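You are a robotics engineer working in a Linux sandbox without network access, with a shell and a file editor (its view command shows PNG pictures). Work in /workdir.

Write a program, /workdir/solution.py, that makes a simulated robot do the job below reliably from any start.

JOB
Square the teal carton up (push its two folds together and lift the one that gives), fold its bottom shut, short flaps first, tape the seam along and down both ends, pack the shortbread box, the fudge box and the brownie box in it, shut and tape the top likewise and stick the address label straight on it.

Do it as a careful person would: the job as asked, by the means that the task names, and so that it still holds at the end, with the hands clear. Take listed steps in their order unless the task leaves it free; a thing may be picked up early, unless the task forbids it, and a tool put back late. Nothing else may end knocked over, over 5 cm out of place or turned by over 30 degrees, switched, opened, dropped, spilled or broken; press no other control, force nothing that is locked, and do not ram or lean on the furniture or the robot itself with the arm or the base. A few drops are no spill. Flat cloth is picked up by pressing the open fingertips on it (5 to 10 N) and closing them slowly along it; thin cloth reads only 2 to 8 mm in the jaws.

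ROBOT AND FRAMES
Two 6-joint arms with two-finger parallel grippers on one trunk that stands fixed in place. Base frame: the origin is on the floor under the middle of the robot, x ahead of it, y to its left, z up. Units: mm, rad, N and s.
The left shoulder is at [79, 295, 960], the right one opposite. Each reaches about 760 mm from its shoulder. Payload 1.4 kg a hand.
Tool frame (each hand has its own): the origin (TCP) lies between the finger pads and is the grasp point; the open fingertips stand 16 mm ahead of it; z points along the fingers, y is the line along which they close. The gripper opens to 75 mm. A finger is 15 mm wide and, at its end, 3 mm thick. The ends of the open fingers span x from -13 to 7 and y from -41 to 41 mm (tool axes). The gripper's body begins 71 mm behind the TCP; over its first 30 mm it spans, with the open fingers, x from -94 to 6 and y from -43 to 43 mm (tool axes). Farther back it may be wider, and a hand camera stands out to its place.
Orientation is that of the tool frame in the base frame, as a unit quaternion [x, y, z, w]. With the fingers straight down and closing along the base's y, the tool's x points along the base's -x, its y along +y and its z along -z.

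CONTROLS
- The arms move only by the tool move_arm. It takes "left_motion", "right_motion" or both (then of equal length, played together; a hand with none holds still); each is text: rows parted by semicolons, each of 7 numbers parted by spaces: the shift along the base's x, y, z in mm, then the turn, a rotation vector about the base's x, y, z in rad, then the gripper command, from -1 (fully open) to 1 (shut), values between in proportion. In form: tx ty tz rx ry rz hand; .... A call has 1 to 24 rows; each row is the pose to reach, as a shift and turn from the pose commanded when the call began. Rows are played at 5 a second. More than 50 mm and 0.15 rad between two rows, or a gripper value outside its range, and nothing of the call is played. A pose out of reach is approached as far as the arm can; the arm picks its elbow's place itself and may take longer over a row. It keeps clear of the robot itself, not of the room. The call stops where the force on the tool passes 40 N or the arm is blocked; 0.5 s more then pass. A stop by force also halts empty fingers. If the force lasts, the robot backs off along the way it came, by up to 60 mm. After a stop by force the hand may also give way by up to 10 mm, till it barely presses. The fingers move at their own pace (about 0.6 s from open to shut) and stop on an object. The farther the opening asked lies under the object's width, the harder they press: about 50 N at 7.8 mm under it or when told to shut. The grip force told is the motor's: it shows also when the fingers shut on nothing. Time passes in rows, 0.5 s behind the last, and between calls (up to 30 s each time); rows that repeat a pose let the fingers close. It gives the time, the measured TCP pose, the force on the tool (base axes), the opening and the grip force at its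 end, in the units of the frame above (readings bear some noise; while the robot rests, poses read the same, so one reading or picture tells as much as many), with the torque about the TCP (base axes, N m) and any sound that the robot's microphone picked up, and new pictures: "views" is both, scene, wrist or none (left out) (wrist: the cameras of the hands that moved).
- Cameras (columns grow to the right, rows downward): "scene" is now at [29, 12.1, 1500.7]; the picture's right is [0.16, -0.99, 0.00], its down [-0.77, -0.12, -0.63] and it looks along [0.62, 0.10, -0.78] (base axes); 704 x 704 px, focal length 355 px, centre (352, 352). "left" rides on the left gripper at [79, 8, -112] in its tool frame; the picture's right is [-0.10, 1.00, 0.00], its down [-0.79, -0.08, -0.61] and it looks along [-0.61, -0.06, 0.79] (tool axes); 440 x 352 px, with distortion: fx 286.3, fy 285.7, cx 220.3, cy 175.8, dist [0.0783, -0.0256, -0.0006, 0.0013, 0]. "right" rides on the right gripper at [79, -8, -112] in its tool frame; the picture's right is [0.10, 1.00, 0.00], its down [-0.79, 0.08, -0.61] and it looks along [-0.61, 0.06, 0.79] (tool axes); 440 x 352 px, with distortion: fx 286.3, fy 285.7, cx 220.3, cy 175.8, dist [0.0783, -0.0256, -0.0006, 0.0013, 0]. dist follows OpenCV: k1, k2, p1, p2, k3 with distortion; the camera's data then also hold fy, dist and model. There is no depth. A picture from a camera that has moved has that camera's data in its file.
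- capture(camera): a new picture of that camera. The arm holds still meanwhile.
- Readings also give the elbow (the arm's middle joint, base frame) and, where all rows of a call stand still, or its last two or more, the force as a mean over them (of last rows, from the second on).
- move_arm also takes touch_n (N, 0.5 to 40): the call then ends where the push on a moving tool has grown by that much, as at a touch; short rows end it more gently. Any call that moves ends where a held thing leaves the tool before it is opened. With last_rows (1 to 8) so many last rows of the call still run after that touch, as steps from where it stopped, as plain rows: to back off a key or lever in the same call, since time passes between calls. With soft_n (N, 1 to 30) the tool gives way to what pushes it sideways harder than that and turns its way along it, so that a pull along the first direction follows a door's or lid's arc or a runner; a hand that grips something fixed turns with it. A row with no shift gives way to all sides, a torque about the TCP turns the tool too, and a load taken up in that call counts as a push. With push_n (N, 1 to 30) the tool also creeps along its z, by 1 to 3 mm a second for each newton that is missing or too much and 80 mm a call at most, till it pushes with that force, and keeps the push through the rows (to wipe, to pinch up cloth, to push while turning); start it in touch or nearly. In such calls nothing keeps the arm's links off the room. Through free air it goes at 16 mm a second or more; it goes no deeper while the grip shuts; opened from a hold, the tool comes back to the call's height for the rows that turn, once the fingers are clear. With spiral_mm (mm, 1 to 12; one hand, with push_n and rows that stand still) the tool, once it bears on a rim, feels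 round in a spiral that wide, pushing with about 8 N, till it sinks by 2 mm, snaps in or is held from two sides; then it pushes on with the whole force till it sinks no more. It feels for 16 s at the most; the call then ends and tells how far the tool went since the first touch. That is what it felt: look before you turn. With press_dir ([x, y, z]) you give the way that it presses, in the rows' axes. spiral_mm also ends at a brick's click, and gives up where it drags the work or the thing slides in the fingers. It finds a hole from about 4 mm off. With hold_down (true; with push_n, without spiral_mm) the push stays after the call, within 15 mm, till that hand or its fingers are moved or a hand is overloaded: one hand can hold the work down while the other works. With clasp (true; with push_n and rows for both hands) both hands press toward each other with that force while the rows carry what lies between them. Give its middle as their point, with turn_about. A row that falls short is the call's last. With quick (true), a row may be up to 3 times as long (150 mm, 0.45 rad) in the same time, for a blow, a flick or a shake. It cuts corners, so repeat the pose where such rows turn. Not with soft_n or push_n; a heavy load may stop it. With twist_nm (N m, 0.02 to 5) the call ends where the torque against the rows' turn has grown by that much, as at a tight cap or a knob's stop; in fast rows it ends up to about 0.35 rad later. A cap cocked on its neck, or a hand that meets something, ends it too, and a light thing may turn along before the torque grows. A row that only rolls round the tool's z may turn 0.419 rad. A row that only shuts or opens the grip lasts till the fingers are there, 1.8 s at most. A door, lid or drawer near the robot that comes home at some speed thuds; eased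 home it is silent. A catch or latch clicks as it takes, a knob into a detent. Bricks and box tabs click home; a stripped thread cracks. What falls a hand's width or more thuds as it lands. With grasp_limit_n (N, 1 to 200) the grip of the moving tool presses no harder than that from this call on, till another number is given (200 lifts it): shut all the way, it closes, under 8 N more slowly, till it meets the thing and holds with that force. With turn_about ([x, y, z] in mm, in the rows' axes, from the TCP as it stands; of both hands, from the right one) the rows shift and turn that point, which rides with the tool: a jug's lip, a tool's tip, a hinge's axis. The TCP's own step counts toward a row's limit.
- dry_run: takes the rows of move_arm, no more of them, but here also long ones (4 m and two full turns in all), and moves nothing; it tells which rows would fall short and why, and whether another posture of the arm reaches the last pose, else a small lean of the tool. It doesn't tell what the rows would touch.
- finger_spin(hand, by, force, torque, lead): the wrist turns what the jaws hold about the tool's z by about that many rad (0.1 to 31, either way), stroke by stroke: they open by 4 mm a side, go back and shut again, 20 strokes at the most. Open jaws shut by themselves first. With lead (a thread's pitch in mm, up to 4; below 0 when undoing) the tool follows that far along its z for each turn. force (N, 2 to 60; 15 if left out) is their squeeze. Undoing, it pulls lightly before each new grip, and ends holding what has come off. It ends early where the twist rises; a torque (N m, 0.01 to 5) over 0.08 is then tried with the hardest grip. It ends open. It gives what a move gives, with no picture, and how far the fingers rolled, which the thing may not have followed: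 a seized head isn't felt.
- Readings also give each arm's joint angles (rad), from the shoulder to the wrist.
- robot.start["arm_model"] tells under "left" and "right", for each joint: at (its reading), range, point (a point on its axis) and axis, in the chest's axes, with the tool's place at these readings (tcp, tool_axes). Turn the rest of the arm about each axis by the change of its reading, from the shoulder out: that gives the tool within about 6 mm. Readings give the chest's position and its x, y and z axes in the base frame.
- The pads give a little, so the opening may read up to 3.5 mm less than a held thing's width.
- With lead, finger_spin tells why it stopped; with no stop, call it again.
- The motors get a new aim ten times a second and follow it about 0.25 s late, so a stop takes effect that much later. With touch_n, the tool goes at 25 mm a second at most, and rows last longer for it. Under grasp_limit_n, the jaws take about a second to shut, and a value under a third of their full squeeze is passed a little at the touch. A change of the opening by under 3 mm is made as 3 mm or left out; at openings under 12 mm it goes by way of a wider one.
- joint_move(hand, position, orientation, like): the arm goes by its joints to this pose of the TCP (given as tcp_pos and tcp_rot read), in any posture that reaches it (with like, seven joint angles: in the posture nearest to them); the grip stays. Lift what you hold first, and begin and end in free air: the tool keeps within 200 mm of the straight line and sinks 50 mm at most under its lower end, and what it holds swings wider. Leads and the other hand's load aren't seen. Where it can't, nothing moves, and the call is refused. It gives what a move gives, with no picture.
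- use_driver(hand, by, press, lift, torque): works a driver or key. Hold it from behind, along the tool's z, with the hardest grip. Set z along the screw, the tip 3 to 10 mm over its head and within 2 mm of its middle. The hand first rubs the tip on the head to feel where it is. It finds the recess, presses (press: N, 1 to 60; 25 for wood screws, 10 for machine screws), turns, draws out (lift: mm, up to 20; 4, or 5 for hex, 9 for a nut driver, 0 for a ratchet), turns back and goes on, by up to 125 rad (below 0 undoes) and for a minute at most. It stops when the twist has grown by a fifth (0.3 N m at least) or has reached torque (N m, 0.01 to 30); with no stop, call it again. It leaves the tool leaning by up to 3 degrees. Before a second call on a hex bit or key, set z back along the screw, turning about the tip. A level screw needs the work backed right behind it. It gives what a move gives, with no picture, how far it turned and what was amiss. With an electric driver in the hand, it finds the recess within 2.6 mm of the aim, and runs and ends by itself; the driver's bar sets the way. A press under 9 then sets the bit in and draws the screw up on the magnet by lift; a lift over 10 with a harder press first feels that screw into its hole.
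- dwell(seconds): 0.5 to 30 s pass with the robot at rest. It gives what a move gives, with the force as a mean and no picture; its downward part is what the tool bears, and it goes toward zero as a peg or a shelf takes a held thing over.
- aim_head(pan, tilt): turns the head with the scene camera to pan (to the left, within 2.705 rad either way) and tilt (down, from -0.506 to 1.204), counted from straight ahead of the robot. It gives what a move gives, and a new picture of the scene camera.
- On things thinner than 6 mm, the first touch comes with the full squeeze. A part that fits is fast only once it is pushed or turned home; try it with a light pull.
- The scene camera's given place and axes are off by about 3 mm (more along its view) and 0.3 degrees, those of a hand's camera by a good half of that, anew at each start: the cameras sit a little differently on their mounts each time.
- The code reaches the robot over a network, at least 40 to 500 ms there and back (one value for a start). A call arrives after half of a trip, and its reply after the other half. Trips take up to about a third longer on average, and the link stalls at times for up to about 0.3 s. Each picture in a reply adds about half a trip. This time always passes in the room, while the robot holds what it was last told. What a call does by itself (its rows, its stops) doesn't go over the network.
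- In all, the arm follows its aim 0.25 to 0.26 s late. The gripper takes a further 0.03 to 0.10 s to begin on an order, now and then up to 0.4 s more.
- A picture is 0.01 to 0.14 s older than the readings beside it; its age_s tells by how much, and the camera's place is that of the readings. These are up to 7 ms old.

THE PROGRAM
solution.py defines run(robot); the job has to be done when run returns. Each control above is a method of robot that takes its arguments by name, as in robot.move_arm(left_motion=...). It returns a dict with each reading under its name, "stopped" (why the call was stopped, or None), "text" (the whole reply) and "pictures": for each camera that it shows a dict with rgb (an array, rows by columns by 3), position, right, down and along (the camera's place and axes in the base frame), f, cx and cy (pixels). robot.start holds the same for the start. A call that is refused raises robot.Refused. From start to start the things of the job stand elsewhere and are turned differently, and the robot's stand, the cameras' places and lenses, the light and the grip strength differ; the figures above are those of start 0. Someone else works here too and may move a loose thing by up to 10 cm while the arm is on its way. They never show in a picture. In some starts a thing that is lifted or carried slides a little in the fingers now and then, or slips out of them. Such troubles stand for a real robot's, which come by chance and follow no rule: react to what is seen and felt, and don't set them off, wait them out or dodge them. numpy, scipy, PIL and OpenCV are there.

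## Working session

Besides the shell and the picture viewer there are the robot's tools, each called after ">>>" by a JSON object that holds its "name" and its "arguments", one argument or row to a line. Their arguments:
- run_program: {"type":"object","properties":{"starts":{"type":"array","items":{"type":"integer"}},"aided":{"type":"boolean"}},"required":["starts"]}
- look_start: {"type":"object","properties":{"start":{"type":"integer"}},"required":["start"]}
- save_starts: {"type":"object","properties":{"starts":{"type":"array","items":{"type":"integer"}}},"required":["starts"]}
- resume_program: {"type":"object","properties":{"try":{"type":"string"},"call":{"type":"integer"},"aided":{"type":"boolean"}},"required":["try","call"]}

Start 0 reads:
clock: 0.0
left_tcp_pos: [329.4, 221.8, 955.9]
left_tcp_rot: [0.0, 1.0, 0.004, 0.006]
left_force: [0.5, 0.2, -0.5]
left_ft_torque: [0.01, 0.0, -0.03]
left_grip_width: 75.0
left_finger_force: 0.1
left_joint angles: [0.25, 0.187, 0.0, 1.714, 1.23, 1.58, 0.25]
left_elbow: [127.0, 282.9, 1218.9]
right_tcp_pos: [260.7, -79.7, 992.4]
right_tcp_rot: [-0.001, 1.0, 0.011, 0.003]
right_force: [-0.1, -0.4, 0.2]
right_ft_torque: [0.02, 0.0, 0.03]
right_grip_width: 75.0
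right_finger_force: 0.1
right_joint angles: [0.726, 0.201, 0.0, 1.553, 1.367, 1.557, 0.724]
right_elbow: [114.0, -252.1, 1219.1]
chest position: [-0.1, -0.2, 960.0]
chest axes: [[1.0, 0.0, 0.0], [0.0, 1.0, 0.0], [0.0, 0.0, 1.0]]
head pan, tilt: [0.161, 0.892]
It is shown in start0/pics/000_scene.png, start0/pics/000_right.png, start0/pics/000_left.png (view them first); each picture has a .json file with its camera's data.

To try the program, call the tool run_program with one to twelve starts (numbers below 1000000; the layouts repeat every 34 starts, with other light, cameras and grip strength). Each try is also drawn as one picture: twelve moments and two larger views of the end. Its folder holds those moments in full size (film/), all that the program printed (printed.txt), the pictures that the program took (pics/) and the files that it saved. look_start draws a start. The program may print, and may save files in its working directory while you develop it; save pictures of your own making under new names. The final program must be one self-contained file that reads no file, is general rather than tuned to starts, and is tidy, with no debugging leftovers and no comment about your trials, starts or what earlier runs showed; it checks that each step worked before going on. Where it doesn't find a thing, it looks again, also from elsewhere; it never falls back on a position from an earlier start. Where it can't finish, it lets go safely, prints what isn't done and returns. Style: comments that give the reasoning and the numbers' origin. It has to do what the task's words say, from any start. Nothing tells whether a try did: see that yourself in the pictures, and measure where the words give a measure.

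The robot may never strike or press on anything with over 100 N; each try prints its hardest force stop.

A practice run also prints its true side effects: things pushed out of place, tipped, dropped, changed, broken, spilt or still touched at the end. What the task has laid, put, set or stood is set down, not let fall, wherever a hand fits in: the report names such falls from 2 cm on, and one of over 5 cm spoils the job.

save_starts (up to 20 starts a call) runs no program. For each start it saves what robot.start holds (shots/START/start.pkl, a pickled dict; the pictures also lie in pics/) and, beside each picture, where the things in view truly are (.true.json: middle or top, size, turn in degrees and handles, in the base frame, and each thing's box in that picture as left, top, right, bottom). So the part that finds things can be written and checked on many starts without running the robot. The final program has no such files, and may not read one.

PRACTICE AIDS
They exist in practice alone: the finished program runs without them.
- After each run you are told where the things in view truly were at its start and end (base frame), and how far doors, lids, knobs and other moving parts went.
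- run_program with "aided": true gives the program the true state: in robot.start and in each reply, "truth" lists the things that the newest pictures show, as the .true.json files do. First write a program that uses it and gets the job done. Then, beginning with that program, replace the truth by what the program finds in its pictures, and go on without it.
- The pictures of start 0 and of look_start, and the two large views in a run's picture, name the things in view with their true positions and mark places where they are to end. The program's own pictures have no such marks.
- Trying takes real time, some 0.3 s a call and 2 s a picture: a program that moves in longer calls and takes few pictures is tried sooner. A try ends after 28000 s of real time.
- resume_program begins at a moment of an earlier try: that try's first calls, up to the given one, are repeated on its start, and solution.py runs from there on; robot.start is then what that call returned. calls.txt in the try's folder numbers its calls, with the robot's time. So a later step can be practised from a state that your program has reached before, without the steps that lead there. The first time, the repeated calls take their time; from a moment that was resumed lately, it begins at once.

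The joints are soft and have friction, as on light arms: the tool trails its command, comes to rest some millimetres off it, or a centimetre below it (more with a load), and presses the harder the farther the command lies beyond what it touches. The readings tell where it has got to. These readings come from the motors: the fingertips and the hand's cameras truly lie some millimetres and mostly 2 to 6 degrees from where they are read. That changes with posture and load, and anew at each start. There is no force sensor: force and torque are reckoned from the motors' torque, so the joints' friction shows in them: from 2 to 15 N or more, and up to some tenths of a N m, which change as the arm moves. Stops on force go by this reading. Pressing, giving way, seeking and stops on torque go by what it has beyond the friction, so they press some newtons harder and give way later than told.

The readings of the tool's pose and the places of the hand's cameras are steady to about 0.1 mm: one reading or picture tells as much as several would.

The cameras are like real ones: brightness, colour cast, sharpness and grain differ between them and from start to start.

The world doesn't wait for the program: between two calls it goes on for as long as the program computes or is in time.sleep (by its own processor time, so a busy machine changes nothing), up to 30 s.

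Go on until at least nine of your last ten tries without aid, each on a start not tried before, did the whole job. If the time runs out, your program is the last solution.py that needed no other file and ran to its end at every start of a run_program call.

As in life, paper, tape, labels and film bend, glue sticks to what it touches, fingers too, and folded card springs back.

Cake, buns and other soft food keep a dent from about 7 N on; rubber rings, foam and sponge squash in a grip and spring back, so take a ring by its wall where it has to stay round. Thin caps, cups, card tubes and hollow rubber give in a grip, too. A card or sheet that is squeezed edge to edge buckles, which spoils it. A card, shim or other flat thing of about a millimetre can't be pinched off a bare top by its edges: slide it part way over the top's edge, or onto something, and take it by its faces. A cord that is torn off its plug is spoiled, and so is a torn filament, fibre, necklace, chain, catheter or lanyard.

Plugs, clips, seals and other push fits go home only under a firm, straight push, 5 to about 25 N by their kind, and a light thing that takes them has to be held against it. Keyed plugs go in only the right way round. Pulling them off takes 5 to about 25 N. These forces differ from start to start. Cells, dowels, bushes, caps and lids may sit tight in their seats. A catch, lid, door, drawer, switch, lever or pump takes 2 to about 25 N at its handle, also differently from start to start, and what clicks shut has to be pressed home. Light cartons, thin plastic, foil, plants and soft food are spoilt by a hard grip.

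```bash
cd /workdir; ls -laR . | head -50; cat start0/pics/*.json; nproc; free -g; python3 -V
```

```text
.:
total 16
drwxr-xr-x  4 agent agent 4096 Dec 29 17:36 .
drwxr-xr-x 22 root  root  4096 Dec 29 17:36 ..
drwxr-xr-x  2 agent agent 4096 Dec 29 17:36 pics
drwxr-xr-x  3 agent agent 4096 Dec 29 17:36 start0

./pics:
total 8
drwxr-xr-x 2 agent agent 4096 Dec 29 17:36 .
drwxr-xr-x 4 agent agent 4096 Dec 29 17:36 ..

./start0:
total 12
drwxr-xr-x 3 agent agent 4096 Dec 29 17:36 .
drwxr-xr-x 4 agent agent 4096 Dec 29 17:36 ..
drwxr-xr-x 2 agent agent 4096 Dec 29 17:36 pics

./start0/pics:
total 1104
drwxr-xr-x 2 agent agent   4096 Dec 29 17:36 .
drwxr-xr-x 3 agent agent   4096 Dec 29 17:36 ..
-rw-r--r-- 1 agent agent    275 Jan  1  1970 000_left.json
-rw-r--r-- 1 agent agent 224513 Jan  1  1970 000_left.png
-rw-r--r-- 1 agent agent    275 Jan  1  1970 000_right.json
-rw-r--r-- 1 agent agent 236394 Jan  1  1970 000_right.png
-rw-r--r-- 1 agent agent    192 Jan  1  1970 000_scene.json
-rw-r--r-- 1 agent agent 646109 Jan  1  1970 000_scene.png
{"position": [249.3, 228.2, 1067.7], "right": [0.0969, 0.9953, 0.006], "down": [0.7793, -0.0796, 0.6216], "along": [0.6192, -0.0554, -0.7834], "f": 286.3, "cx": 220.3, "cy": 175.8, "fy": 285.7, "dist": [0.0783, -0.0256, -0.0006, 0.0013, 0], "model": "radial", "age_s": 0.045}{"position": [181.7, -88.6, 1103.1], "right": [-0.1001, 0.9947, 0.0206], "down": [0.7833, 0.0661, 0.6182], "along": [0.6137, 0.0781, -0.7857], "f": 286.3, "cx": 220.3, "cy": 175.8, "fy": 285.7, "dist": [0.0783, -0.0256, -0.0006, 0.0013, 0], "model": "radial", "age_s": 0.044}{"position": [29.0, 12.1, 1500.7], "right": [0.16, -0.9871, 0.0], "down": [-0.7682, -0.1245, -0.6279], "along": [0.6198, 0.1005, -0.7783], "f": 354.6, "cx": 352.0, "cy": 352.0, "age_s": 0.021}2
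               total        used        free      shared  buff/cache   available
Mem:               3           0           3           0           0           3
Swap:              0           0           0
Python 3.13.15
```

View /workdir/start0/pics/000_scene.png

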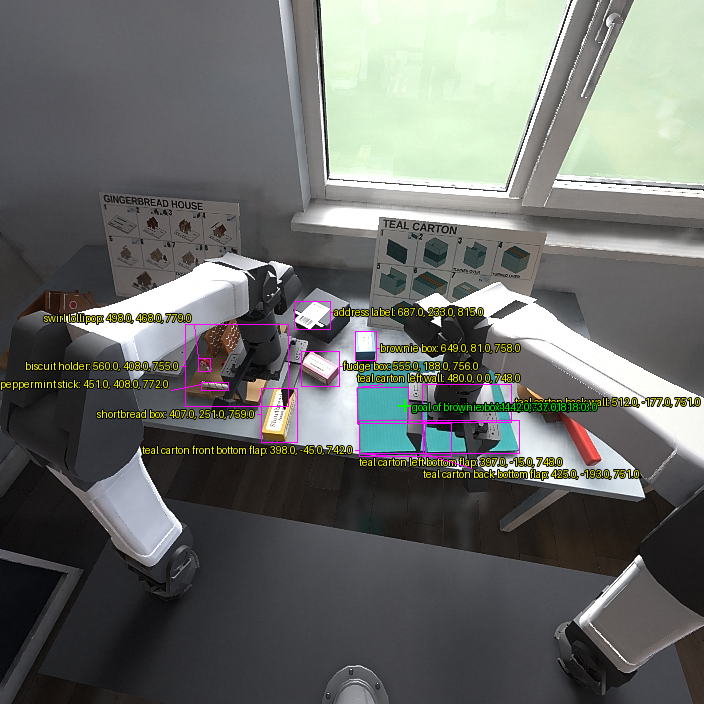

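View /workdir/start0/pics/000_right.png

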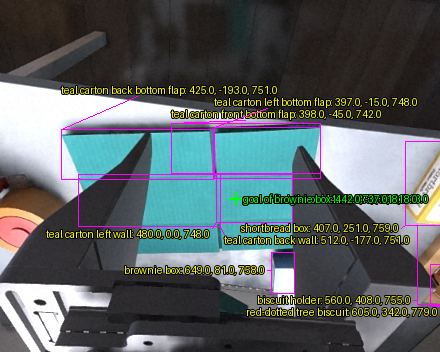

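View /workdir/start0/pics/000_left.png

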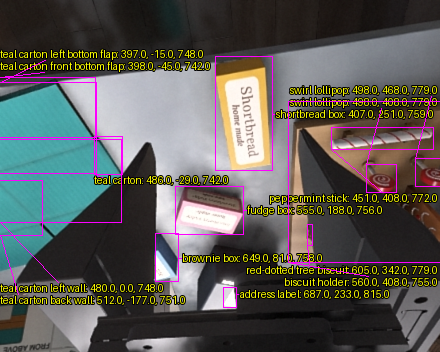

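>>> {"name": "save_starts", "arguments": {
  "starts": [0,1,2,3,4,5,6,7,8,9,10,11,12,13,14,15,16,17,18,19]
}}

```text
shots/0: start.pkl, pics/000_scene.true.json, pics/000_right.true.json, pics/000_left.true.json
shots/1: start.pkl, pics/000_scene.true.json, pics/000_right.true.json, pics/000_left.true.json
shots/2: start.pkl, pics/000_scene.true.json, pics/000_right.true.json, pics/000_left.true.json
shots/3: start.pkl, pics/000_scene.true.json, pics/000_right.true.json, pics/000_left.true.json
shots/4: start.pkl, pics/000_scene.true.json, pics/000_right.true.json, pics/000_left.true.json
shots/5: start.pkl, pics/000_scene.true.json, pics/000_right.true.json, pics/000_left.true.json
shots/6: start.pkl, pics/000_scene.true.json, pics/000_right.true.json, pics/000_left.true.json
shots/7: start.pkl, pics/000_scene.true.json, pics/000_right.true.json, pics/000_left.true.json
shots/8: start.pkl, pics/000_scene.true.json, pics/000_right.true.json, pics/000_left.true.json
shots/9: start.pkl, pics/000_scene.true.json, pics/000_right.true.json, pics/000_left.true.json
shots/10: start.pkl, pics/000_scene.true.json, pics/000_right.true.json, pics/000_left.true.json
shots/11: start.pkl, pics/000_scene.true.json, pics/000_right.true.json, pics/000_left.true.json
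shots/12: start.pkl, pics/000_scene.true.json, pics/000_right.true.json, pics/000_left.true.json
shots/13: start.pkl, pics/000_scene.true.json, pics/000_right.true.json, pics/000_left.true.json
shots/14: start.pkl, pics/000_scene.true.json, pics/000_right.true.json, pics/000_left.true.json
shots/15: start.pkl, pics/000_scene.true.json, pics/000_right.true.json, pics/000_left.true.json
shots/16: start.pkl, pics/000_scene.true.json, pics/000_right.true.json, pics/000_left.true.json
shots/17: start.pkl, pics/000_scene.true.json, pics/000_right.true.json, pics/000_left.true.json
shots/18: start.pkl, pics/000_scene.true.json, pics/000_right.true.json, pics/000_left.true.json
shots/19: start.pkl, pics/000_scene.true.json, pics/000_right.true.json, pics/000_left.true.json
```

>>> {"name": "look_start", "arguments": {
  "start": 1
}}

```text
clock: 0.0
left_tcp_pos: [312.0, 116.0, 956.6]
left_tcp_rot: [0.003, 1.0, -0.007, 0.001]
left_force: [-0.5, -0.6, -0.2]
left_ft_torque: [-0.02, -0.03, 0.03]
left_grip_width: 75.1
left_finger_force: 0.0
left_joint angles: [0.552, 0.288, 0.0, 1.588, 1.257, 1.56, 0.546]
left_elbow: [140.7, 249.9, 1213.1]
right_tcp_pos: [363.6, -232.6, 956.1]
right_tcp_rot: [-0.001, 1.0, 0.007, 0.004]
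right_force: [0.6, 0.3, 0.2]
right_ft_torque: [0.04, -0.03, -0.03]
right_grip_width: 75.1
right_finger_force: 0.1
right_joint angles: [0.185, 0.305, 0.0, 1.564, 1.26, 1.559, 0.183]
right_elbow: [158.0, -281.8, 1212.0]
chest position: [0.1, 0.1, 959.9]
chest axes: [[1.0, 0.0, 0.0], [0.0, 1.0, 0.0], [0.0, 0.0, 1.0]]
head pan, tilt: [-0.12, 1.0]
pictures: runs/002_start1/pics/000_scene.png, runs/002_start1/pics/000_right.png, runs/002_start1/pics/000_left.png
```

```bash
cd /workdir; cat shots/0/pics/000_scene.true.json; echo; echo; cat shots/0/pics/000_right.true.json; echo; python3 -c "
import pickle
s=pickle.load(open('shots/0/start.pkl','rb'))
for k,v in s.items():
    if k=='pictures':
        for c,p in v.items(): print(c,{a:(b if a!='rgb' else b.shape) for a,b in p.items()})
    else: print(k,':',v)
"; pip list 2>/dev/null
```

```text
{"time_s": 0.0, "things": [{"name": "teal carton", "centre": [486.0, -29.0, 742.0], "size": [210.0, 101.0, 4.0], "yaw": -80.0, "tilt": 0, "foot_top_z": [740.0, 743.0]}, {"name": "shortbread box", "centre": [407.0, 251.0, 759.0], "size": [120.0, 50.0, 38.0], "yaw": 3.0, "tilt": 0, "foot_top_z": [740.0, 778.0], "box": [261, 388, 297, 442]}, {"name": "teal carton inside", "top": [442.0, -37.0, 818.0], "size": [198.0, 138.0], "yaw": -80.0}, {"name": "fudge box", "centre": [555.0, 188.0, 756.0], "size": [90.0, 48.0, 32.0], "yaw": -115.0, "tilt": 0, "foot_top_z": [740.0, 772.0], "box": [301, 351, 339, 386]}, {"name": "brownie box", "centre": [649.0, 81.0, 758.0], "size": [75.0, 52.0, 36.0], "yaw": 11.0, "tilt": 0, "foot_top_z": [740.0, 776.0], "box": [355, 331, 376, 360]}, {"name": "address label", "centre": [687.0, 233.0, 815.0], "size": [56.0, 90.0, 0.0], "yaw": -115.0, "tilt": 0, "foot_top_z": [814.0, 816.0], "box": [294, 301, 330, 329]},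 {"name": "teal carton front bottom flap", "centre": [398.0, -45.0, 742.0], "handles": [[363.0, -17.0, 742.0]], "moves": "turns", "axis": [-0.18, 0.98, 0.0], "pivot": [436.0, -38.0, 742.0], "now": 0.0, "shut_open": [90.0, 0.0], "box": [359, 423, 451, 456]}, {"name": "teal carton left bottom flap", "centre": [397.0, -15.0, 748.0], "handles": [[372.0, -44.0, 749.0]], "moves": "turns", "axis": [0.18, -0.98, 0.03], "pivot": [434.0, -8.0, 748.0], "now": 0.0, "shut_open": [90.0, 0.0], "box": [359, 420, 425, 453]}, {"name": "peppermint stick", "centre": [451.0, 408.0, 772.0], "size": [12.0, 12.0, 110.0], "yaw": 0.0, "tilt": 90, "foot_top_z": [765.0, 779.0], "box": [201, 382, 228, 390]}, {"name": "swirl lollipop", "centre": [498.0, 408.0, 779.0], "size": [28.0, 10.0, 66.0], "yaw": -90.0, "tilt": 0, "foot_top_z": [746.0, 812.0]}, {"name": "teal carton back bottom flap", "centre": [425.0, -193.0, 751.0], "handles": [[401.0, -231.0, 751.0]], "moves": "turns", "axis": [0.18, -0.98, 0.0], "pivot": [462.0, -186.0, 751.0], "now": 0.0, "shut_open": [90.0, 0.0], "box": [423, 420, 519, 453]}, {"name": "swirl lollipop", "centre": [498.0, 468.0, 779.0], "size": [28.0, 10.0, 66.0], "yaw": -90.0, "tilt": 0, "foot_top_z": [746.0, 812.0], "box": [198, 358, 210, 371]}, {"name": "teal carton left wall", "centre": [480.0, 0.0, 748.0], "moves": "turns", "axis": [-0.98, -0.18, 0.0], "pivot": [494.0, -74.0, 749.0], "now": 2.0, "shut_open": [90.0, 0.0], "box": [357, 387, 408, 423]}, {"name": "red-dotted tree biscuit", "centre": [605.0, 342.0, 779.0], "size": [60.0, 6.0, 66.0], "yaw": 0.0, "tilt": 0, "foot_top_z": [746.0, 812.0]}, {"name": "teal carton back wall", "centre": [512.0, -177.0, 751.0], "moves": "turns", "axis": [-0.98, -0.18, 0.0], "pivot": [530.0, -280.0, 749.0], "now": 178.0, "shut_open":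 [90.0, 0.0], "box": [422, 384, 511, 422]}, {"name": "biscuit holder", "centre": [560.0, 408.0, 755.0], "size": [190.0, 260.0, 31.0], "yaw": -90.0, "tilt": 0, "foot_top_z": [740.0, 771.0], "box": [185, 324, 288, 406]}]}

{"time_s": 0.0, "things": [{"name": "teal carton", "centre": [486.0, -29.0, 742.0], "size": [210.0, 101.0, 4.0], "yaw": -80.0, "tilt": 0, "foot_top_z": [740.0, 743.0]}, {"name": "shortbread box", "centre": [407.0, 251.0, 759.0], "size": [120.0, 50.0, 38.0], "yaw": 3.0, "tilt": 0, "foot_top_z": [740.0, 778.0], "box": [405, 141, 447, 225]}, {"name": "teal carton inside", "top": [442.0, -37.0, 818.0], "size": [198.0, 138.0], "yaw": -80.0}, {"name": "fudge box", "centre": [555.0, 188.0, 756.0], "size": [90.0, 48.0, 32.0], "yaw": -115.0, "tilt": 0, "foot_top_z": [740.0, 772.0]}, {"name": "brownie box", "centre": [649.0, 81.0, 758.0], "size": [75.0, 52.0, 36.0], "yaw": 11.0, "tilt": 0, "foot_top_z": [740.0, 776.0], "box": [271, 252, 294, 293]}, {"name": "address label", "centre": [687.0, 233.0, 815.0], "size": [56.0, 90.0, 0.0], "yaw": -115.0, "tilt": 0, "foot_top_z": [814.0, 816.0]}, {"name": "teal carton front bottom flap", "centre": [398.0, -45.0, 742.0], "handles": [[363.0, -17.0, 742.0]], "moves": "turns", "axis": [-0.18, 0.98, 0.0], "pivot": [436.0, -38.0, 742.0], "now": 0.0, "shut_open": [90.0, 0.0], "box": [171, 123, 320, 173]}, {"name": "teal carton left bottom flap", "centre": [397.0, -15.0, 748.0], "handles": [[372.0, -44.0, 749.0]], "moves": "turns", "axis": [0.18, -0.98, 0.03], "pivot": [434.0, -8.0, 748.0], "now": 0.0, "shut_open": [90.0, 0.0], "box": [214, 127, 320, 178]}, {"name": "peppermint stick", "centre": [451.0, 408.0, 772.0], "size": [12.0, 12.0, 110.0], "yaw": 0.0, "tilt": 90, "foot_top_z": [765.0, 779.0]}, {"name": "swirl lollipop", "centre":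 [498.0, 408.0, 779.0], "size": [28.0, 10.0, 66.0], "yaw": -90.0, "tilt": 0, "foot_top_z": [746.0, 812.0]}, {"name": "teal carton back bottom flap", "centre": [425.0, -193.0, 751.0], "handles": [[401.0, -231.0, 751.0]], "moves": "turns", "axis": [0.18, -0.98, 0.0], "pivot": [462.0, -186.0, 751.0], "now": 0.0, "shut_open": [90.0, 0.0], "box": [61, 129, 213, 179]}, {"name": "swirl lollipop", "centre": [498.0, 468.0, 779.0], "size": [28.0, 10.0, 66.0], "yaw": -90.0, "tilt": 0, "foot_top_z": [746.0, 812.0]}, {"name": "teal carton left wall", "centre": [480.0, 0.0, 748.0], "moves": "turns", "axis": [-0.98, -0.18, 0.0], "pivot": [494.0, -74.0, 749.0], "now": 2.0, "shut_open": [90.0, 0.0], "box": [216, 174, 292, 222]}, {"name": "red-dotted tree biscuit", "centre": [605.0, 342.0, 779.0], "size": [60.0, 6.0, 66.0], "yaw": 0.0, "tilt": 0, "foot_top_z": [746.0, 812.0], "box": [430, 264, 449, 305]}, {"name": "teal carton back wall", "centre": [512.0, -177.0, 751.0], "moves": "turns", "axis": [-0.98, -0.18, 0.0], "pivot": [530.0, -280.0, 749.0], "now": 178.0, "shut_open": [90.0, 0.0], "box": [78, 174, 220, 226]}, {"name": "biscuit holder", "centre": [560.0, 408.0, 755.0], "size": [190.0, 260.0, 31.0], "yaw": -90.0, "tilt": 0, "foot_top_z": [740.0, 771.0], "box": [417, 225, 449, 304]}]}
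stopped : None
text : clock: 0.0
left_tcp_pos: [329.4, 221.8, 955.9]
left_tcp_rot: [0.0, 1.0, 0.004, 0.006]
left_force: [0.5, 0.2, -0.5]
left_ft_torque: [0.01, 0.0, -0.03]
left_grip_width: 75.0
left_finger_force: 0.1
left_joint angles: [0.25, 0.187, 0.0, 1.714, 1.23, 1.58, 0.25]
left_elbow: [127.0, 282.9, 1218.9]
right_tcp_pos: [260.7, -79.7, 992.4]
right_tcp_rot: [-0.001, 1.0, 0.011, 0.003]
right_force: [-0.1, -0.4, 0.2]
right_ft_torque: [0.02, 0.0, 0.03]
right_grip_width: 75.0
right_finger_force: 0.1
right_joint angles: [0.726, 0.201, 0.0, 1.553, 1.367, 1.557, 0.724]
right_elbow: [114.0, -252.1, 1219.1]
chest position: [-0.1, -0.2, 960.0]
chest axes: [[1.0, 0.0, 0.0], [0.0, 1.0, 0.0], [0.0, 0.0, 1.0]]
head pan, tilt: [0.161, 0.892]
clock : 0.0
left_tcp_pos : [329.4, 221.8, 955.9]
left_tcp_rot : [0.0, 1.0, 0.004, 0.006]
left_force : [0.5, 0.2, -0.5]
left_ft_torque : [0.01, 0.0, -0.03]
left_grip_width : 75.0
left_finger_force : 0.1
left_joint angles : [0.25, 0.187, 0.0, 1.714, 1.23, 1.58, 0.25]
left_elbow : [127.0, 282.9, 1218.9]
right_tcp_pos : [260.7, -79.7, 992.4]
right_tcp_rot : [-0.001, 1.0, 0.011, 0.003]
right_force : [-0.1, -0.4, 0.2]
right_ft_torque : [0.02, 0.0, 0.03]
right_grip_width : 75.0
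right_finger_force : 0.1
right_joint angles : [0.726, 0.201, 0.0, 1.553, 1.367, 1.557, 0.724]
right_elbow : [114.0, -252.1, 1219.1]
chest position : [-0.1, -0.2, 960.0]
chest axes : [[1.0, 0.0, 0.0], [0.0, 1.0, 0.0], [0.0, 0.0, 1.0]]
head pan, tilt : [0.161, 0.892]
scene {'position': array([  29. ,   12.1, 1500.7]), 'right': array([ 0.16  , -0.9871,  0.    ]), 'down': array([-0.7682, -0.1245, -0.6279]), 'along': array([ 0.6198,  0.1005, -0.7783]), 'f': 354.6, 'cx': 352.0, 'cy': 352.0, 'age_s': 0.021, 'rgb': (704, 704, 3)}
right {'position': array([ 181.7,  -88.6, 1103.1]), 'right': array([-0.1001,  0.9947,  0.0206]), 'down': array([0.7833, 0.0661, 0.6182]), 'along': array([ 0.6137,  0.0781, -0.7857]), 'f': 286.3, 'cx': 220.3, 'cy': 175.8, 'fy': 285.7, 'dist': array([ 0.0783, -0.0256, -0.0006,  0.0013,  0.    ]), 'model': 'radial', 'age_s': 0.044, 'rgb': (352, 440, 3)}
left {'position': array([ 249.3,  228.2, 1067.7]), 'right': array([0.0969, 0.9953, 0.006 ]), 'down': array([ 0.7793, -0.0796,  0.6216]), 'along': array([ 0.6192, -0.0554, -0.7834]), 'f': 286.3, 'cx': 220.3, 'cy': 175.8, 'fy': 285.7, 'dist': array([ 0.0783, -0.0256, -0.0006,  0.0013,  0.    ]), 'model': 'radial', 'age_s': 0.045, 'rgb': (352, 440, 3)}
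arm_model : {'left': {'at': [0.24941, 0.18727, 0.0, 1.71374, 1.22958, 1.58022, 0.24976], 'range': [[-2.58309, 3.01942], [-1.53589, 2.05949], [0.0, 0.0], [0.03491, 3.05433], [-1.53589, 1.53589], [0.03491, 3.10669], [-2.05949, 2.05949]], 'point': [[60.0, 300.0, -40.9], [79.4, 295.0, 0.0], [79.4, 295.0, 0.0], [127.0, 282.9, 259.4], [370.4, 220.9, 236.7], [409.5, 211.0, 163.2], [371.7, 221.0, 127.4]], 'axis': [[0.0, 0.0, -1.0], [0.2468, 0.9691, 0.0], [0.0, 0.0, 0.0], [0.2468, 0.9691, 0.0], [0.2468, 0.9691, 0.0], [0.969, -0.2468, 0.011], [-0.013, -0.0065, 0.9999]], 'slides': [False, False, False, False, False, False, False], 'tcp': [329.4, 221.8, -4.1], 'tool_axes': [[-0.9999, -0.0003, -0.013], [-0.0004, 1.0, 0.0065], [0.013, 0.0065, -0.9999]]}, 'right': {'at': [0.72658, 0.20089, 0.0, 1.55369, 1.36712, 1.55771, 0.72449], 'range': [[-2.58309, 3.01942], [-1.53589, 2.05949], [0.0, 0.0], [0.03491, 3.05433], [-1.53589, 1.53589], [0.03491, 3.10669], [-2.05949, 2.05949]], 'point': [[60.0, -300.0, -40.9], [74.9, -286.7, 0.0], [74.9, -286.7, 0.0], [114.3, -251.7, 258.7], [302.5, -84.4, 272.9], [333.2, -57.2, 199.7], [303.9, -82.6, 163.6]], 'axis': [[0.0, 0.0, 1.0], [-0.6644, 0.7474, 0.0], [0.0, 0.0, 0.0], [-0.6644, 0.7474, 0.0], [-0.6644, 0.7474, 0.0], [-0.7472, -0.6643, -0.0198], [0.0061, 0.023, -0.9997]], 'slides': [False, False, False, False, False, False, False], 'tcp': [260.7, -79.7, 32.4], 'tool_axes': [[-1.0, -0.0023, -0.0062], [-0.0025, 0.9997, 0.023], [0.0061, 0.023, -0.9997]]}}
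```

View /workdir/runs/002_start1/pics/000_scene.png

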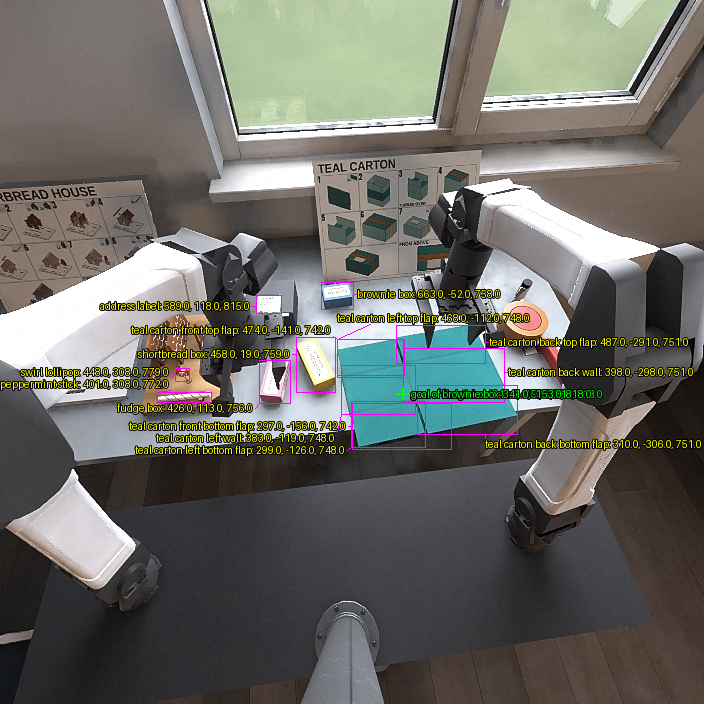

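>>> {"name": "save_starts", "arguments": {
  "starts": [20,21,22,23,24,25,26,27,28,29,30,31,32,33]
}}

```text
shots/20: start.pkl, pics/000_scene.true.json, pics/000_right.true.json, pics/000_left.true.json
shots/21: start.pkl, pics/000_scene.true.json, pics/000_right.true.json, pics/000_left.true.json
shots/22: start.pkl, pics/000_scene.true.json, pics/000_right.true.json, pics/000_left.true.json
shots/23: start.pkl, pics/000_scene.true.json, pics/000_right.true.json, pics/000_left.true.json
shots/24: start.pkl, pics/000_scene.true.json, pics/000_right.true.json, pics/000_left.true.json
shots/25: start.pkl, pics/000_scene.true.json, pics/000_right.true.json, pics/000_left.true.json
shots/26: start.pkl, pics/000_scene.true.json, pics/000_right.true.json, pics/000_left.true.json
shots/27: start.pkl, pics/000_scene.true.json, pics/000_right.true.json, pics/000_left.true.json
shots/28: start.pkl, pics/000_scene.true.json, pics/000_right.true.json, pics/000_left.true.json
shots/29: start.pkl, pics/000_scene.true.json, pics/000_right.true.json, pics/000_left.true.json
shots/30: start.pkl, pics/000_scene.true.json, pics/000_right.true.json, pics/000_left.true.json
shots/31: start.pkl, pics/000_scene.true.json, pics/000_right.true.json, pics/000_left.true.json
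shots/32: start.pkl, pics/000_scene.true.json, pics/000_right.true.json, pics/000_left.true.json
shots/33: start.pkl, pics/000_scene.true.json, pics/000_right.true.json, pics/000_left.true.json
```

```bash
cd /workdir; mkdir -p tmp; cat > tmp/mont.py <<'E'
import pickle,cv2,numpy as np,json
for k in range(3):
    ims=[]
    for i in range(k*12,min(34,k*12+12)):
        s=pickle.load(open(f'shots/{i}/start.pkl','rb'))
        im=s['pictures']['scene']['rgb'][130:530,40:704].copy()
        cv2.putText(im,str(i),(5,30),0,1,(255,255,0),2)
        ims.append(im)
    while len(ims)<12: ims.append(ims[0]*0)
    M=np.vstack([np.hstack(ims[r*3:r*3+3]) for r in range(4)])
    cv2.imwrite(f'tmp/m{k}.png',M[...,::-1])
for i in range(34):
    d={}
    for c in ('scene','left','right'):
        for t in json.load(open(f'shots/{i}/pics/000_{c}.true.json'))['things']: d[t['name']]=t
    print(i,[(n[:8],[int(v) for v in t['centre']],[int(v) for v in t['size']],int(t['yaw'])) for n,t in d.items() if n in('teal carton','shortbread box','fudge box','brownie box','address label') or 'tape' in n])
    if i==1: print(json.dumps(d,indent=0).replace('\n',''))
E
python3 tmp/mont.py
```

```text
0 [('teal car', [486, -29, 742], [210, 101, 4], -80), ('shortbre', [407, 251, 759], [120, 50, 38], 3), ('fudge bo', [555, 188, 756], [90, 48, 32], -115), ('brownie ', [649, 81, 758], [75, 52, 36], 11), ('address ', [687, 233, 815], [56, 90, 0], -115)]
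1 [('teal car', [386, -149, 742], [210, 101, 4], -85), ('shortbre', [458, 19, 759], [120, 50, 38], 18), ('fudge bo', [426, 113, 756], [90, 48, 32], -13), ('brownie ', [663, -52, 758], [75, 52, 36], 94), ('address ', [589, 118, 815], [56, 90, 0], -94)]
{"teal carton": {"name": "teal carton","centre": [386.0,-149.0,742.0],"size": [210.0,101.0,4.0],"yaw": -85.0,"tilt": 0,"foot_top_z": [740.0,743.0]},"shortbread box": {"name": "shortbread box","centre": [458.0,19.0,759.0],"size": [120.0,50.0,38.0],"yaw": 18.0,"tilt": 0,"foot_top_z": [740.0,778.0],"box": [377,93,448,196]},"teal carton inside": {"name": "teal carton inside","top": [341.0,-153.0,818.0],"size": [198.0,138.0],"yaw": -85.0},"fudge box": {"name": "fudge box","centre": [426.0,113.0,756.0],"size": [90.0,48.0,32.0],"yaw": -13.0,"tilt": 0,"foot_top_z": [740.0,772.0]},"brownie box": {"name": "brownie box","centre": [663.0,-52.0,758.0],"size": [75.0,52.0,36.0],"yaw": 94.0,"tilt": 0,"foot_top_z": [740.0,776.0],"box": [282,230,289,267]},"address label": {"name": "address label","centre": [589.0,118.0,815.0],"size": [56.0,90.0,0.0],"yaw": -94.0,"tilt": 0,"foot_top_z": [814.0,816.0],"box": [421,243,448,274]},"teal carton back wall": {"name": "teal carton back wall","centre": [398.0,-298.0,751.0],"moves": "turns","axis": [-1.0,-0.09,0.0],"pivot": [407.0,-403.0,749.0],"now": 178.0,"shut_open": [90.0,0.0],"box": [35,24,255,124]},"teal carton back bottom flap": {"name": "teal carton back bottom flap","centre": [310.0,-306.0,751.0],"handles": [[283.0,-342.0,751.0]],"moves": "turns","axis": [0.09,-1.0,0.0],"pivot": [348.0,-303.0,751.0],"now": 0.0,"shut_open": [90.0,0.0],"box": [28,-6,253,29]},"teal carton front bottom flap": {"name": "teal carton front bottom flap","centre": [297.0,-156.0,742.0],"handles": [[265.0,-125.0,742.0]],"moves":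 "turns","axis": [-0.09,1.0,0.0],"pivot": [335.0,-153.0,742.0],"now": 0.0,"shut_open": [90.0,0.0],"box": [251,-3,259,27]},"teal carton left wall": {"name": "teal carton left wall","centre": [383.0,-119.0,748.0],"moves": "turns","axis": [-1.0,-0.09,0.0],"pivot": [390.0,-194.0,749.0],"now": 2.0,"shut_open": [90.0,0.0],"box": [247,27,403,120]},"teal carton left bottom flap": {"name": "teal carton left bottom flap","centre": [299.0,-126.0,748.0],"handles": [[271.0,-153.0,749.0]],"moves": "turns","axis": [0.09,-1.0,0.03],"pivot": [337.0,-123.0,748.0],"now": 0.0,"shut_open": [90.0,0.0],"box": [257,-6,413,33]},"teal carton back top flap": {"name": "teal carton back top flap","centre": [487.0,-291.0,751.0],"handles": [[517.0,-288.0,751.0]],"moves": "turns","axis": [-0.09,1.0,0.0],"pivot": [449.0,-294.0,751.0],"now": 0.0,"shut_open": [90.0,0.0],"box": [74,121,245,174]},"teal carton front top flap": {"name": "teal carton front top flap","centre": [474.0,-141.0,742.0],"handles": [[504.0,-139.0,742.0]],"moves": "turns","axis": [0.09,-1.0,0.0],"pivot": [436.0,-145.0,742.0],"now": 0.0,"shut_open": [90.0,0.0],"box": [242,119,348,169]},"teal carton left top flap": {"name": "teal carton left top flap","centre": [468.0,-112.0,748.0],"handles": [[497.0,-109.0,748.0]],"moves": "turns","axis": [-0.09,1.0,-0.03],"pivot": [430.0,-115.0,748.0],"now": 0.0,"shut_open": [90.0,0.0],"box": [246,115,368,170]},"peppermint stick": {"name": "peppermint stick","centre": [401.0,308.0,772.0],"size": [12.0,12.0,110.0],"yaw": 0.0,"tilt": 90,"foot_top_z": [765.0,779.0]},"swirl lollipop": {"name": "swirl lollipop","centre": [448.0,308.0,779.0],"size": [28.0,10.0,66.0],"yaw": -90.0,"tilt": 0,"foot_top_z": [746.0,812.0]}}
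2 [('teal car', [438, -74, 742], [210, 101, 4], -92), ('shortbre', [376, 121, 759], [120, 50, 38], -147), ('fudge bo', [376, 223, 756], [90, 48, 32], 2), ('brownie ', [611, -57, 758], [75, 52, 36], -75), ('address ', [516, 233, 815], [56, 90, 0], -89)]
3 [('shortbre', [281, -4, 759], [120, 50, 38], 100), ('fudge bo', [406, -51, 756], [90, 48, 32], -8), ('brownie ', [560, -170, 758], [75, 52, 36], -90), ('address ', [493, 45, 815], [56, 90, 0], -90)]
4 [('teal car', [371, -35, 742], [210, 101, 4], -87), ('shortbre', [317, 213, 759], [120, 50, 38], -123), ('fudge bo', [477, 236, 756], [90, 48, 32], 49), ('brownie ', [599, 20, 758], [75, 52, 36], -90), ('address ', [566, 211, 815], [56, 90, 0], -89)]
5 [('teal car', [470, -224, 742], [210, 101, 4], -59), ('shortbre', [450, 98, 759], [120, 50, 38], 26), ('fudge bo', [550, -24, 756], [90, 48, 32], -90), ('brownie ', [689, -85, 758], [75, 52, 36], -82), ('address ', [649, 80, 815], [56, 90, 0], -110)]
6 [('shortbre', [370, 70, 759], [120, 50, 38], -90), ('fudge bo', [468, 151, 756], [90, 48, 32], 145), ('brownie ', [660, -120, 758], [75, 52, 36], -90), ('address ', [593, 95, 815], [56, 90, 0], -90)]
7 [('teal car', [475, -205, 742], [210, 101, 4], -90), ('shortbre', [359, -9, 759], [120, 50, 38], -54), ('fudge bo', [494, 42, 756], [90, 48, 32], 144), ('brownie ', [660, -170, 758], [75, 52, 36], -90), ('address ', [593, 45, 815], [56, 90, 0], -90)]
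8 [('shortbre', [404, 90, 759], [120, 50, 38], 107), ('fudge bo', [537, 12, 756], [90, 48, 32], 176), ('brownie ', [710, -120, 758], [75, 52, 36], -90), ('address ', [643, 95, 815], [56, 90, 0], -90)]
9 [('teal car', [375, -105, 742], [210, 101, 4], -90), ('shortbre', [317, 45, 759], [120, 50, 38], 176), ('fudge bo', [397, 161, 756], [90, 48, 32], -13), ('brownie ', [560, -70, 758], [75, 52, 36], -90), ('address ', [493, 145, 815], [56, 90, 0], -90)]
10 [('shortbre', [348, 77, 759], [120, 50, 38], 86), ('fudge bo', [449, 125, 756], [90, 48, 32], -93), ('brownie ', [470, 0, 758], [75, 52, 36], 3), ('address ', [556, 82, 815], [56, 90, 0], -87)]
11 [('teal car', [329, -72, 742], [210, 101, 4], -82), ('shortbre', [334, 248, 759], [120, 50, 38], 162), ('fudge bo', [319, 116, 756], [90, 48, 32], -28), ('brownie ', [558, 38, 758], [75, 52, 36], -93), ('address ', [509, 215, 815], [56, 90, 0], -81)]
12 [('shortbre', [413, -24, 759], [120, 50, 38], -91), ('fudge bo', [439, 113, 756], [90, 48, 32], -4), ('brownie ', [703, -229, 758], [75, 52, 36], -94), ('address ', [539, 20, 815], [56, 90, 0], -102)]
13 [('teal car', [375, -205, 742], [210, 101, 4], -90), ('shortbre', [329, 86, 759], [120, 50, 38], -27), ('fudge bo', [404, -41, 756], [90, 48, 32], -17), ('brownie ', [560, -170, 758], [75, 52, 36], -90), ('address ', [493, 45, 815], [56, 90, 0], -90)]
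14 [('teal car', [425, -155, 742], [210, 101, 4], -90), ('shortbre', [320, 70, 759], [120, 50, 38], -90), ('fudge bo', [416, 29, 756], [90, 48, 32], 28), ('brownie ', [610, -120, 758], [75, 52, 36], -90), ('address ', [543, 95, 815], [56, 90, 0], -90)]
15 [('teal car', [463, -170, 742], [210, 101, 4], -79), ('shortbre', [422, 90, 759], [120, 50, 38], 128), ('fudge bo', [561, 21, 756], [90, 48, 32], -10), ('brownie ', [705, -151, 758], [75, 52, 36], -94), ('address ', [660, 118, 815], [56, 90, 0], -104)]
16 [('shortbre', [311, 18, 759], [120, 50, 38], 13), ('fudge bo', [439, 23, 756], [90, 48, 32], 52), ('brownie ', [595, -134, 758], [75, 52, 36], -91), ('address ', [528, 56, 815], [56, 90, 0], -87)]
17 [('teal car', [376, -120, 742], [210, 101, 4], -58), ('shortbre', [300, 181, 759], [120, 50, 38], -85), ('fudge bo', [431, 108, 756], [90, 48, 32], -120), ('brownie ', [596, -51, 758], [75, 52, 36], -93), ('address ', [530, 109, 815], [56, 90, 0], -99)]
18 [('shortbre', [299, 112, 759], [120, 50, 38], -127), ('fudge bo', [456, 143, 756], [90, 48, 32], 155), ('brownie ', [604, -12, 758], [75, 52, 36], -90), ('address ', [557, 159, 815], [56, 90, 0], -80)]
19 [('shortbre', [363, 206, 759], [120, 50, 38], 59), ('fudge bo', [488, 117, 756], [90, 48, 32], -115), ('brownie ', [660, -20, 758], [75, 52, 36], -90), ('address ', [593, 195, 815], [56, 90, 0], -90), ('red tape', [504, -428, 769], [307, 125, 58], 5)]
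20 [('teal car', [350, -118, 742], [210, 101, 4], -96), ('shortbre', [348, 76, 759], [120, 50, 38], -161), ('fudge bo', [281, 189, 756], [90, 48, 32], -161), ('brownie ', [550, -100, 758], [75, 52, 36], -84), ('address ', [505, 171, 815], [56, 90, 0], -94)]
21 [('teal car', [368, -125, 742], [210, 101, 4], -70), ('shortbre', [260, 80, 759], [120, 50, 38], -46), ('fudge bo', [449, 171, 756], [90, 48, 32], 82), ('brownie ', [555, -104, 758], [75, 52, 36], -97), ('address ', [530, 170, 815], [56, 90, 0], -91)]
22 [('teal car', [370, -179, 742], [210, 101, 4], -54), ('shortbre', [319, 118, 759], [120, 50, 38], 136), ('fudge bo', [460, 30, 756], [90, 48, 32], 75), ('brownie ', [599, -75, 758], [75, 52, 36], -97), ('address ', [541, 118, 815], [56, 90, 0], -81)]
23 [('teal car', [522, -224, 742], [210, 101, 4], -97), ('shortbre', [411, -19, 759], [120, 50, 38], -103), ('fudge bo', [563, 2, 756], [90, 48, 32], 142), ('brownie ', [699, -109, 758], [75, 52, 36], -78), ('address ', [661, 76, 815], [56, 90, 0], -83)]
24 [('teal car', [475, -55, 742], [210, 101, 4], -90), ('shortbre', [335, 226, 759], [120, 50, 38], 105), ('fudge bo', [483, 241, 756], [90, 48, 32], 157), ('brownie ', [641, -105, 758], [75, 52, 36], -86), ('address ', [593, 195, 815], [56, 90, 0], -90)]
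25 [('teal car', [425, -155, 742], [210, 101, 4], -90), ('shortbre', [320, 70, 759], [120, 50, 38], -90), ('fudge bo', [420, 112, 756], [90, 48, 32], 123), ('brownie ', [610, -120, 758], [75, 52, 36], -90), ('address ', [543, 95, 815], [56, 90, 0], -90)]
26 [('teal car', [401, -10, 742], [210, 101, 4], -103), ('shortbre', [308, 197, 759], [120, 50, 38], 95), ('fudge bo', [407, 189, 756], [90, 48, 32], -73), ('brownie ', [602, -61, 758], [75, 52, 36], -80), ('address ', [560, 266, 815], [56, 90, 0], -89)]
27 [('shortbre', [363, 25, 759], [120, 50, 38], 12), ('fudge bo', [488, 35, 756], [90, 48, 32], -55), ('brownie ', [660, -120, 758], [75, 52, 36], -90), ('address ', [593, 95, 815], [56, 90, 0], -90)]
28 [('teal car', [345, -118, 742], [210, 101, 4], -88), ('shortbre', [317, 170, 759], [120, 50, 38], 78), ('fudge bo', [417, 128, 756], [90, 48, 32], 70), ('brownie ', [604, -102, 758], [75, 52, 36], -88), ('address ', [517, 82, 815], [56, 90, 0], -84)]
29 [('teal car', [346, -96, 742], [210, 101, 4], -104), ('shortbre', [260, 183, 759], [120, 50, 38], 149), ('fudge bo', [408, 109, 756], [90, 48, 32], -113), ('brownie ', [555, -64, 758], [75, 52, 36], -84), ('address ', [496, 172, 815], [56, 90, 0], -98)]
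30 [('teal car', [482, -13, 742], [210, 101, 4], -62), ('shortbre', [411, 218, 759], [120, 50, 38], -173), ('fudge bo', [574, 225, 756], [90, 48, 32], -106), ('brownie ', [702, 16, 758], [75, 52, 36], -84), ('address ', [670, 211, 815], [56, 90, 0], -84)]
31 [('shortbre', [373, 58, 759], [120, 50, 38], 49), ('fudge bo', [514, 53, 756], [90, 48, 32], -96), ('brownie ', [650, -241, 758], [75, 52, 36], 85), ('address ', [614, 56, 815], [56, 90, 0], -70)]
32 [('teal car', [494, -131, 742], [210, 101, 4], -85), ('shortbre', [371, 93, 759], [120, 50, 38], -93), ('fudge bo', [468, 123, 756], [90, 48, 32], 121), ('brownie ', [645, -66, 758], [75, 52, 36], -83), ('address ', [587, 122, 815], [56, 90, 0], -86)]
33 [('teal car', [398, -3, 742], [210, 101, 4], -84), ('shortbre', [249, 246, 759], [120, 50, 38], -123), ('fudge bo', [397, 188, 756], [90, 48, 32], -162), ('brownie ', [557, 11, 758], [75, 52, 36], -85), ('address ', [488, 247, 815], [56, 90, 0], -89), ('red tape', [417, -335, 769], [307, 125, 58], 2)]
```

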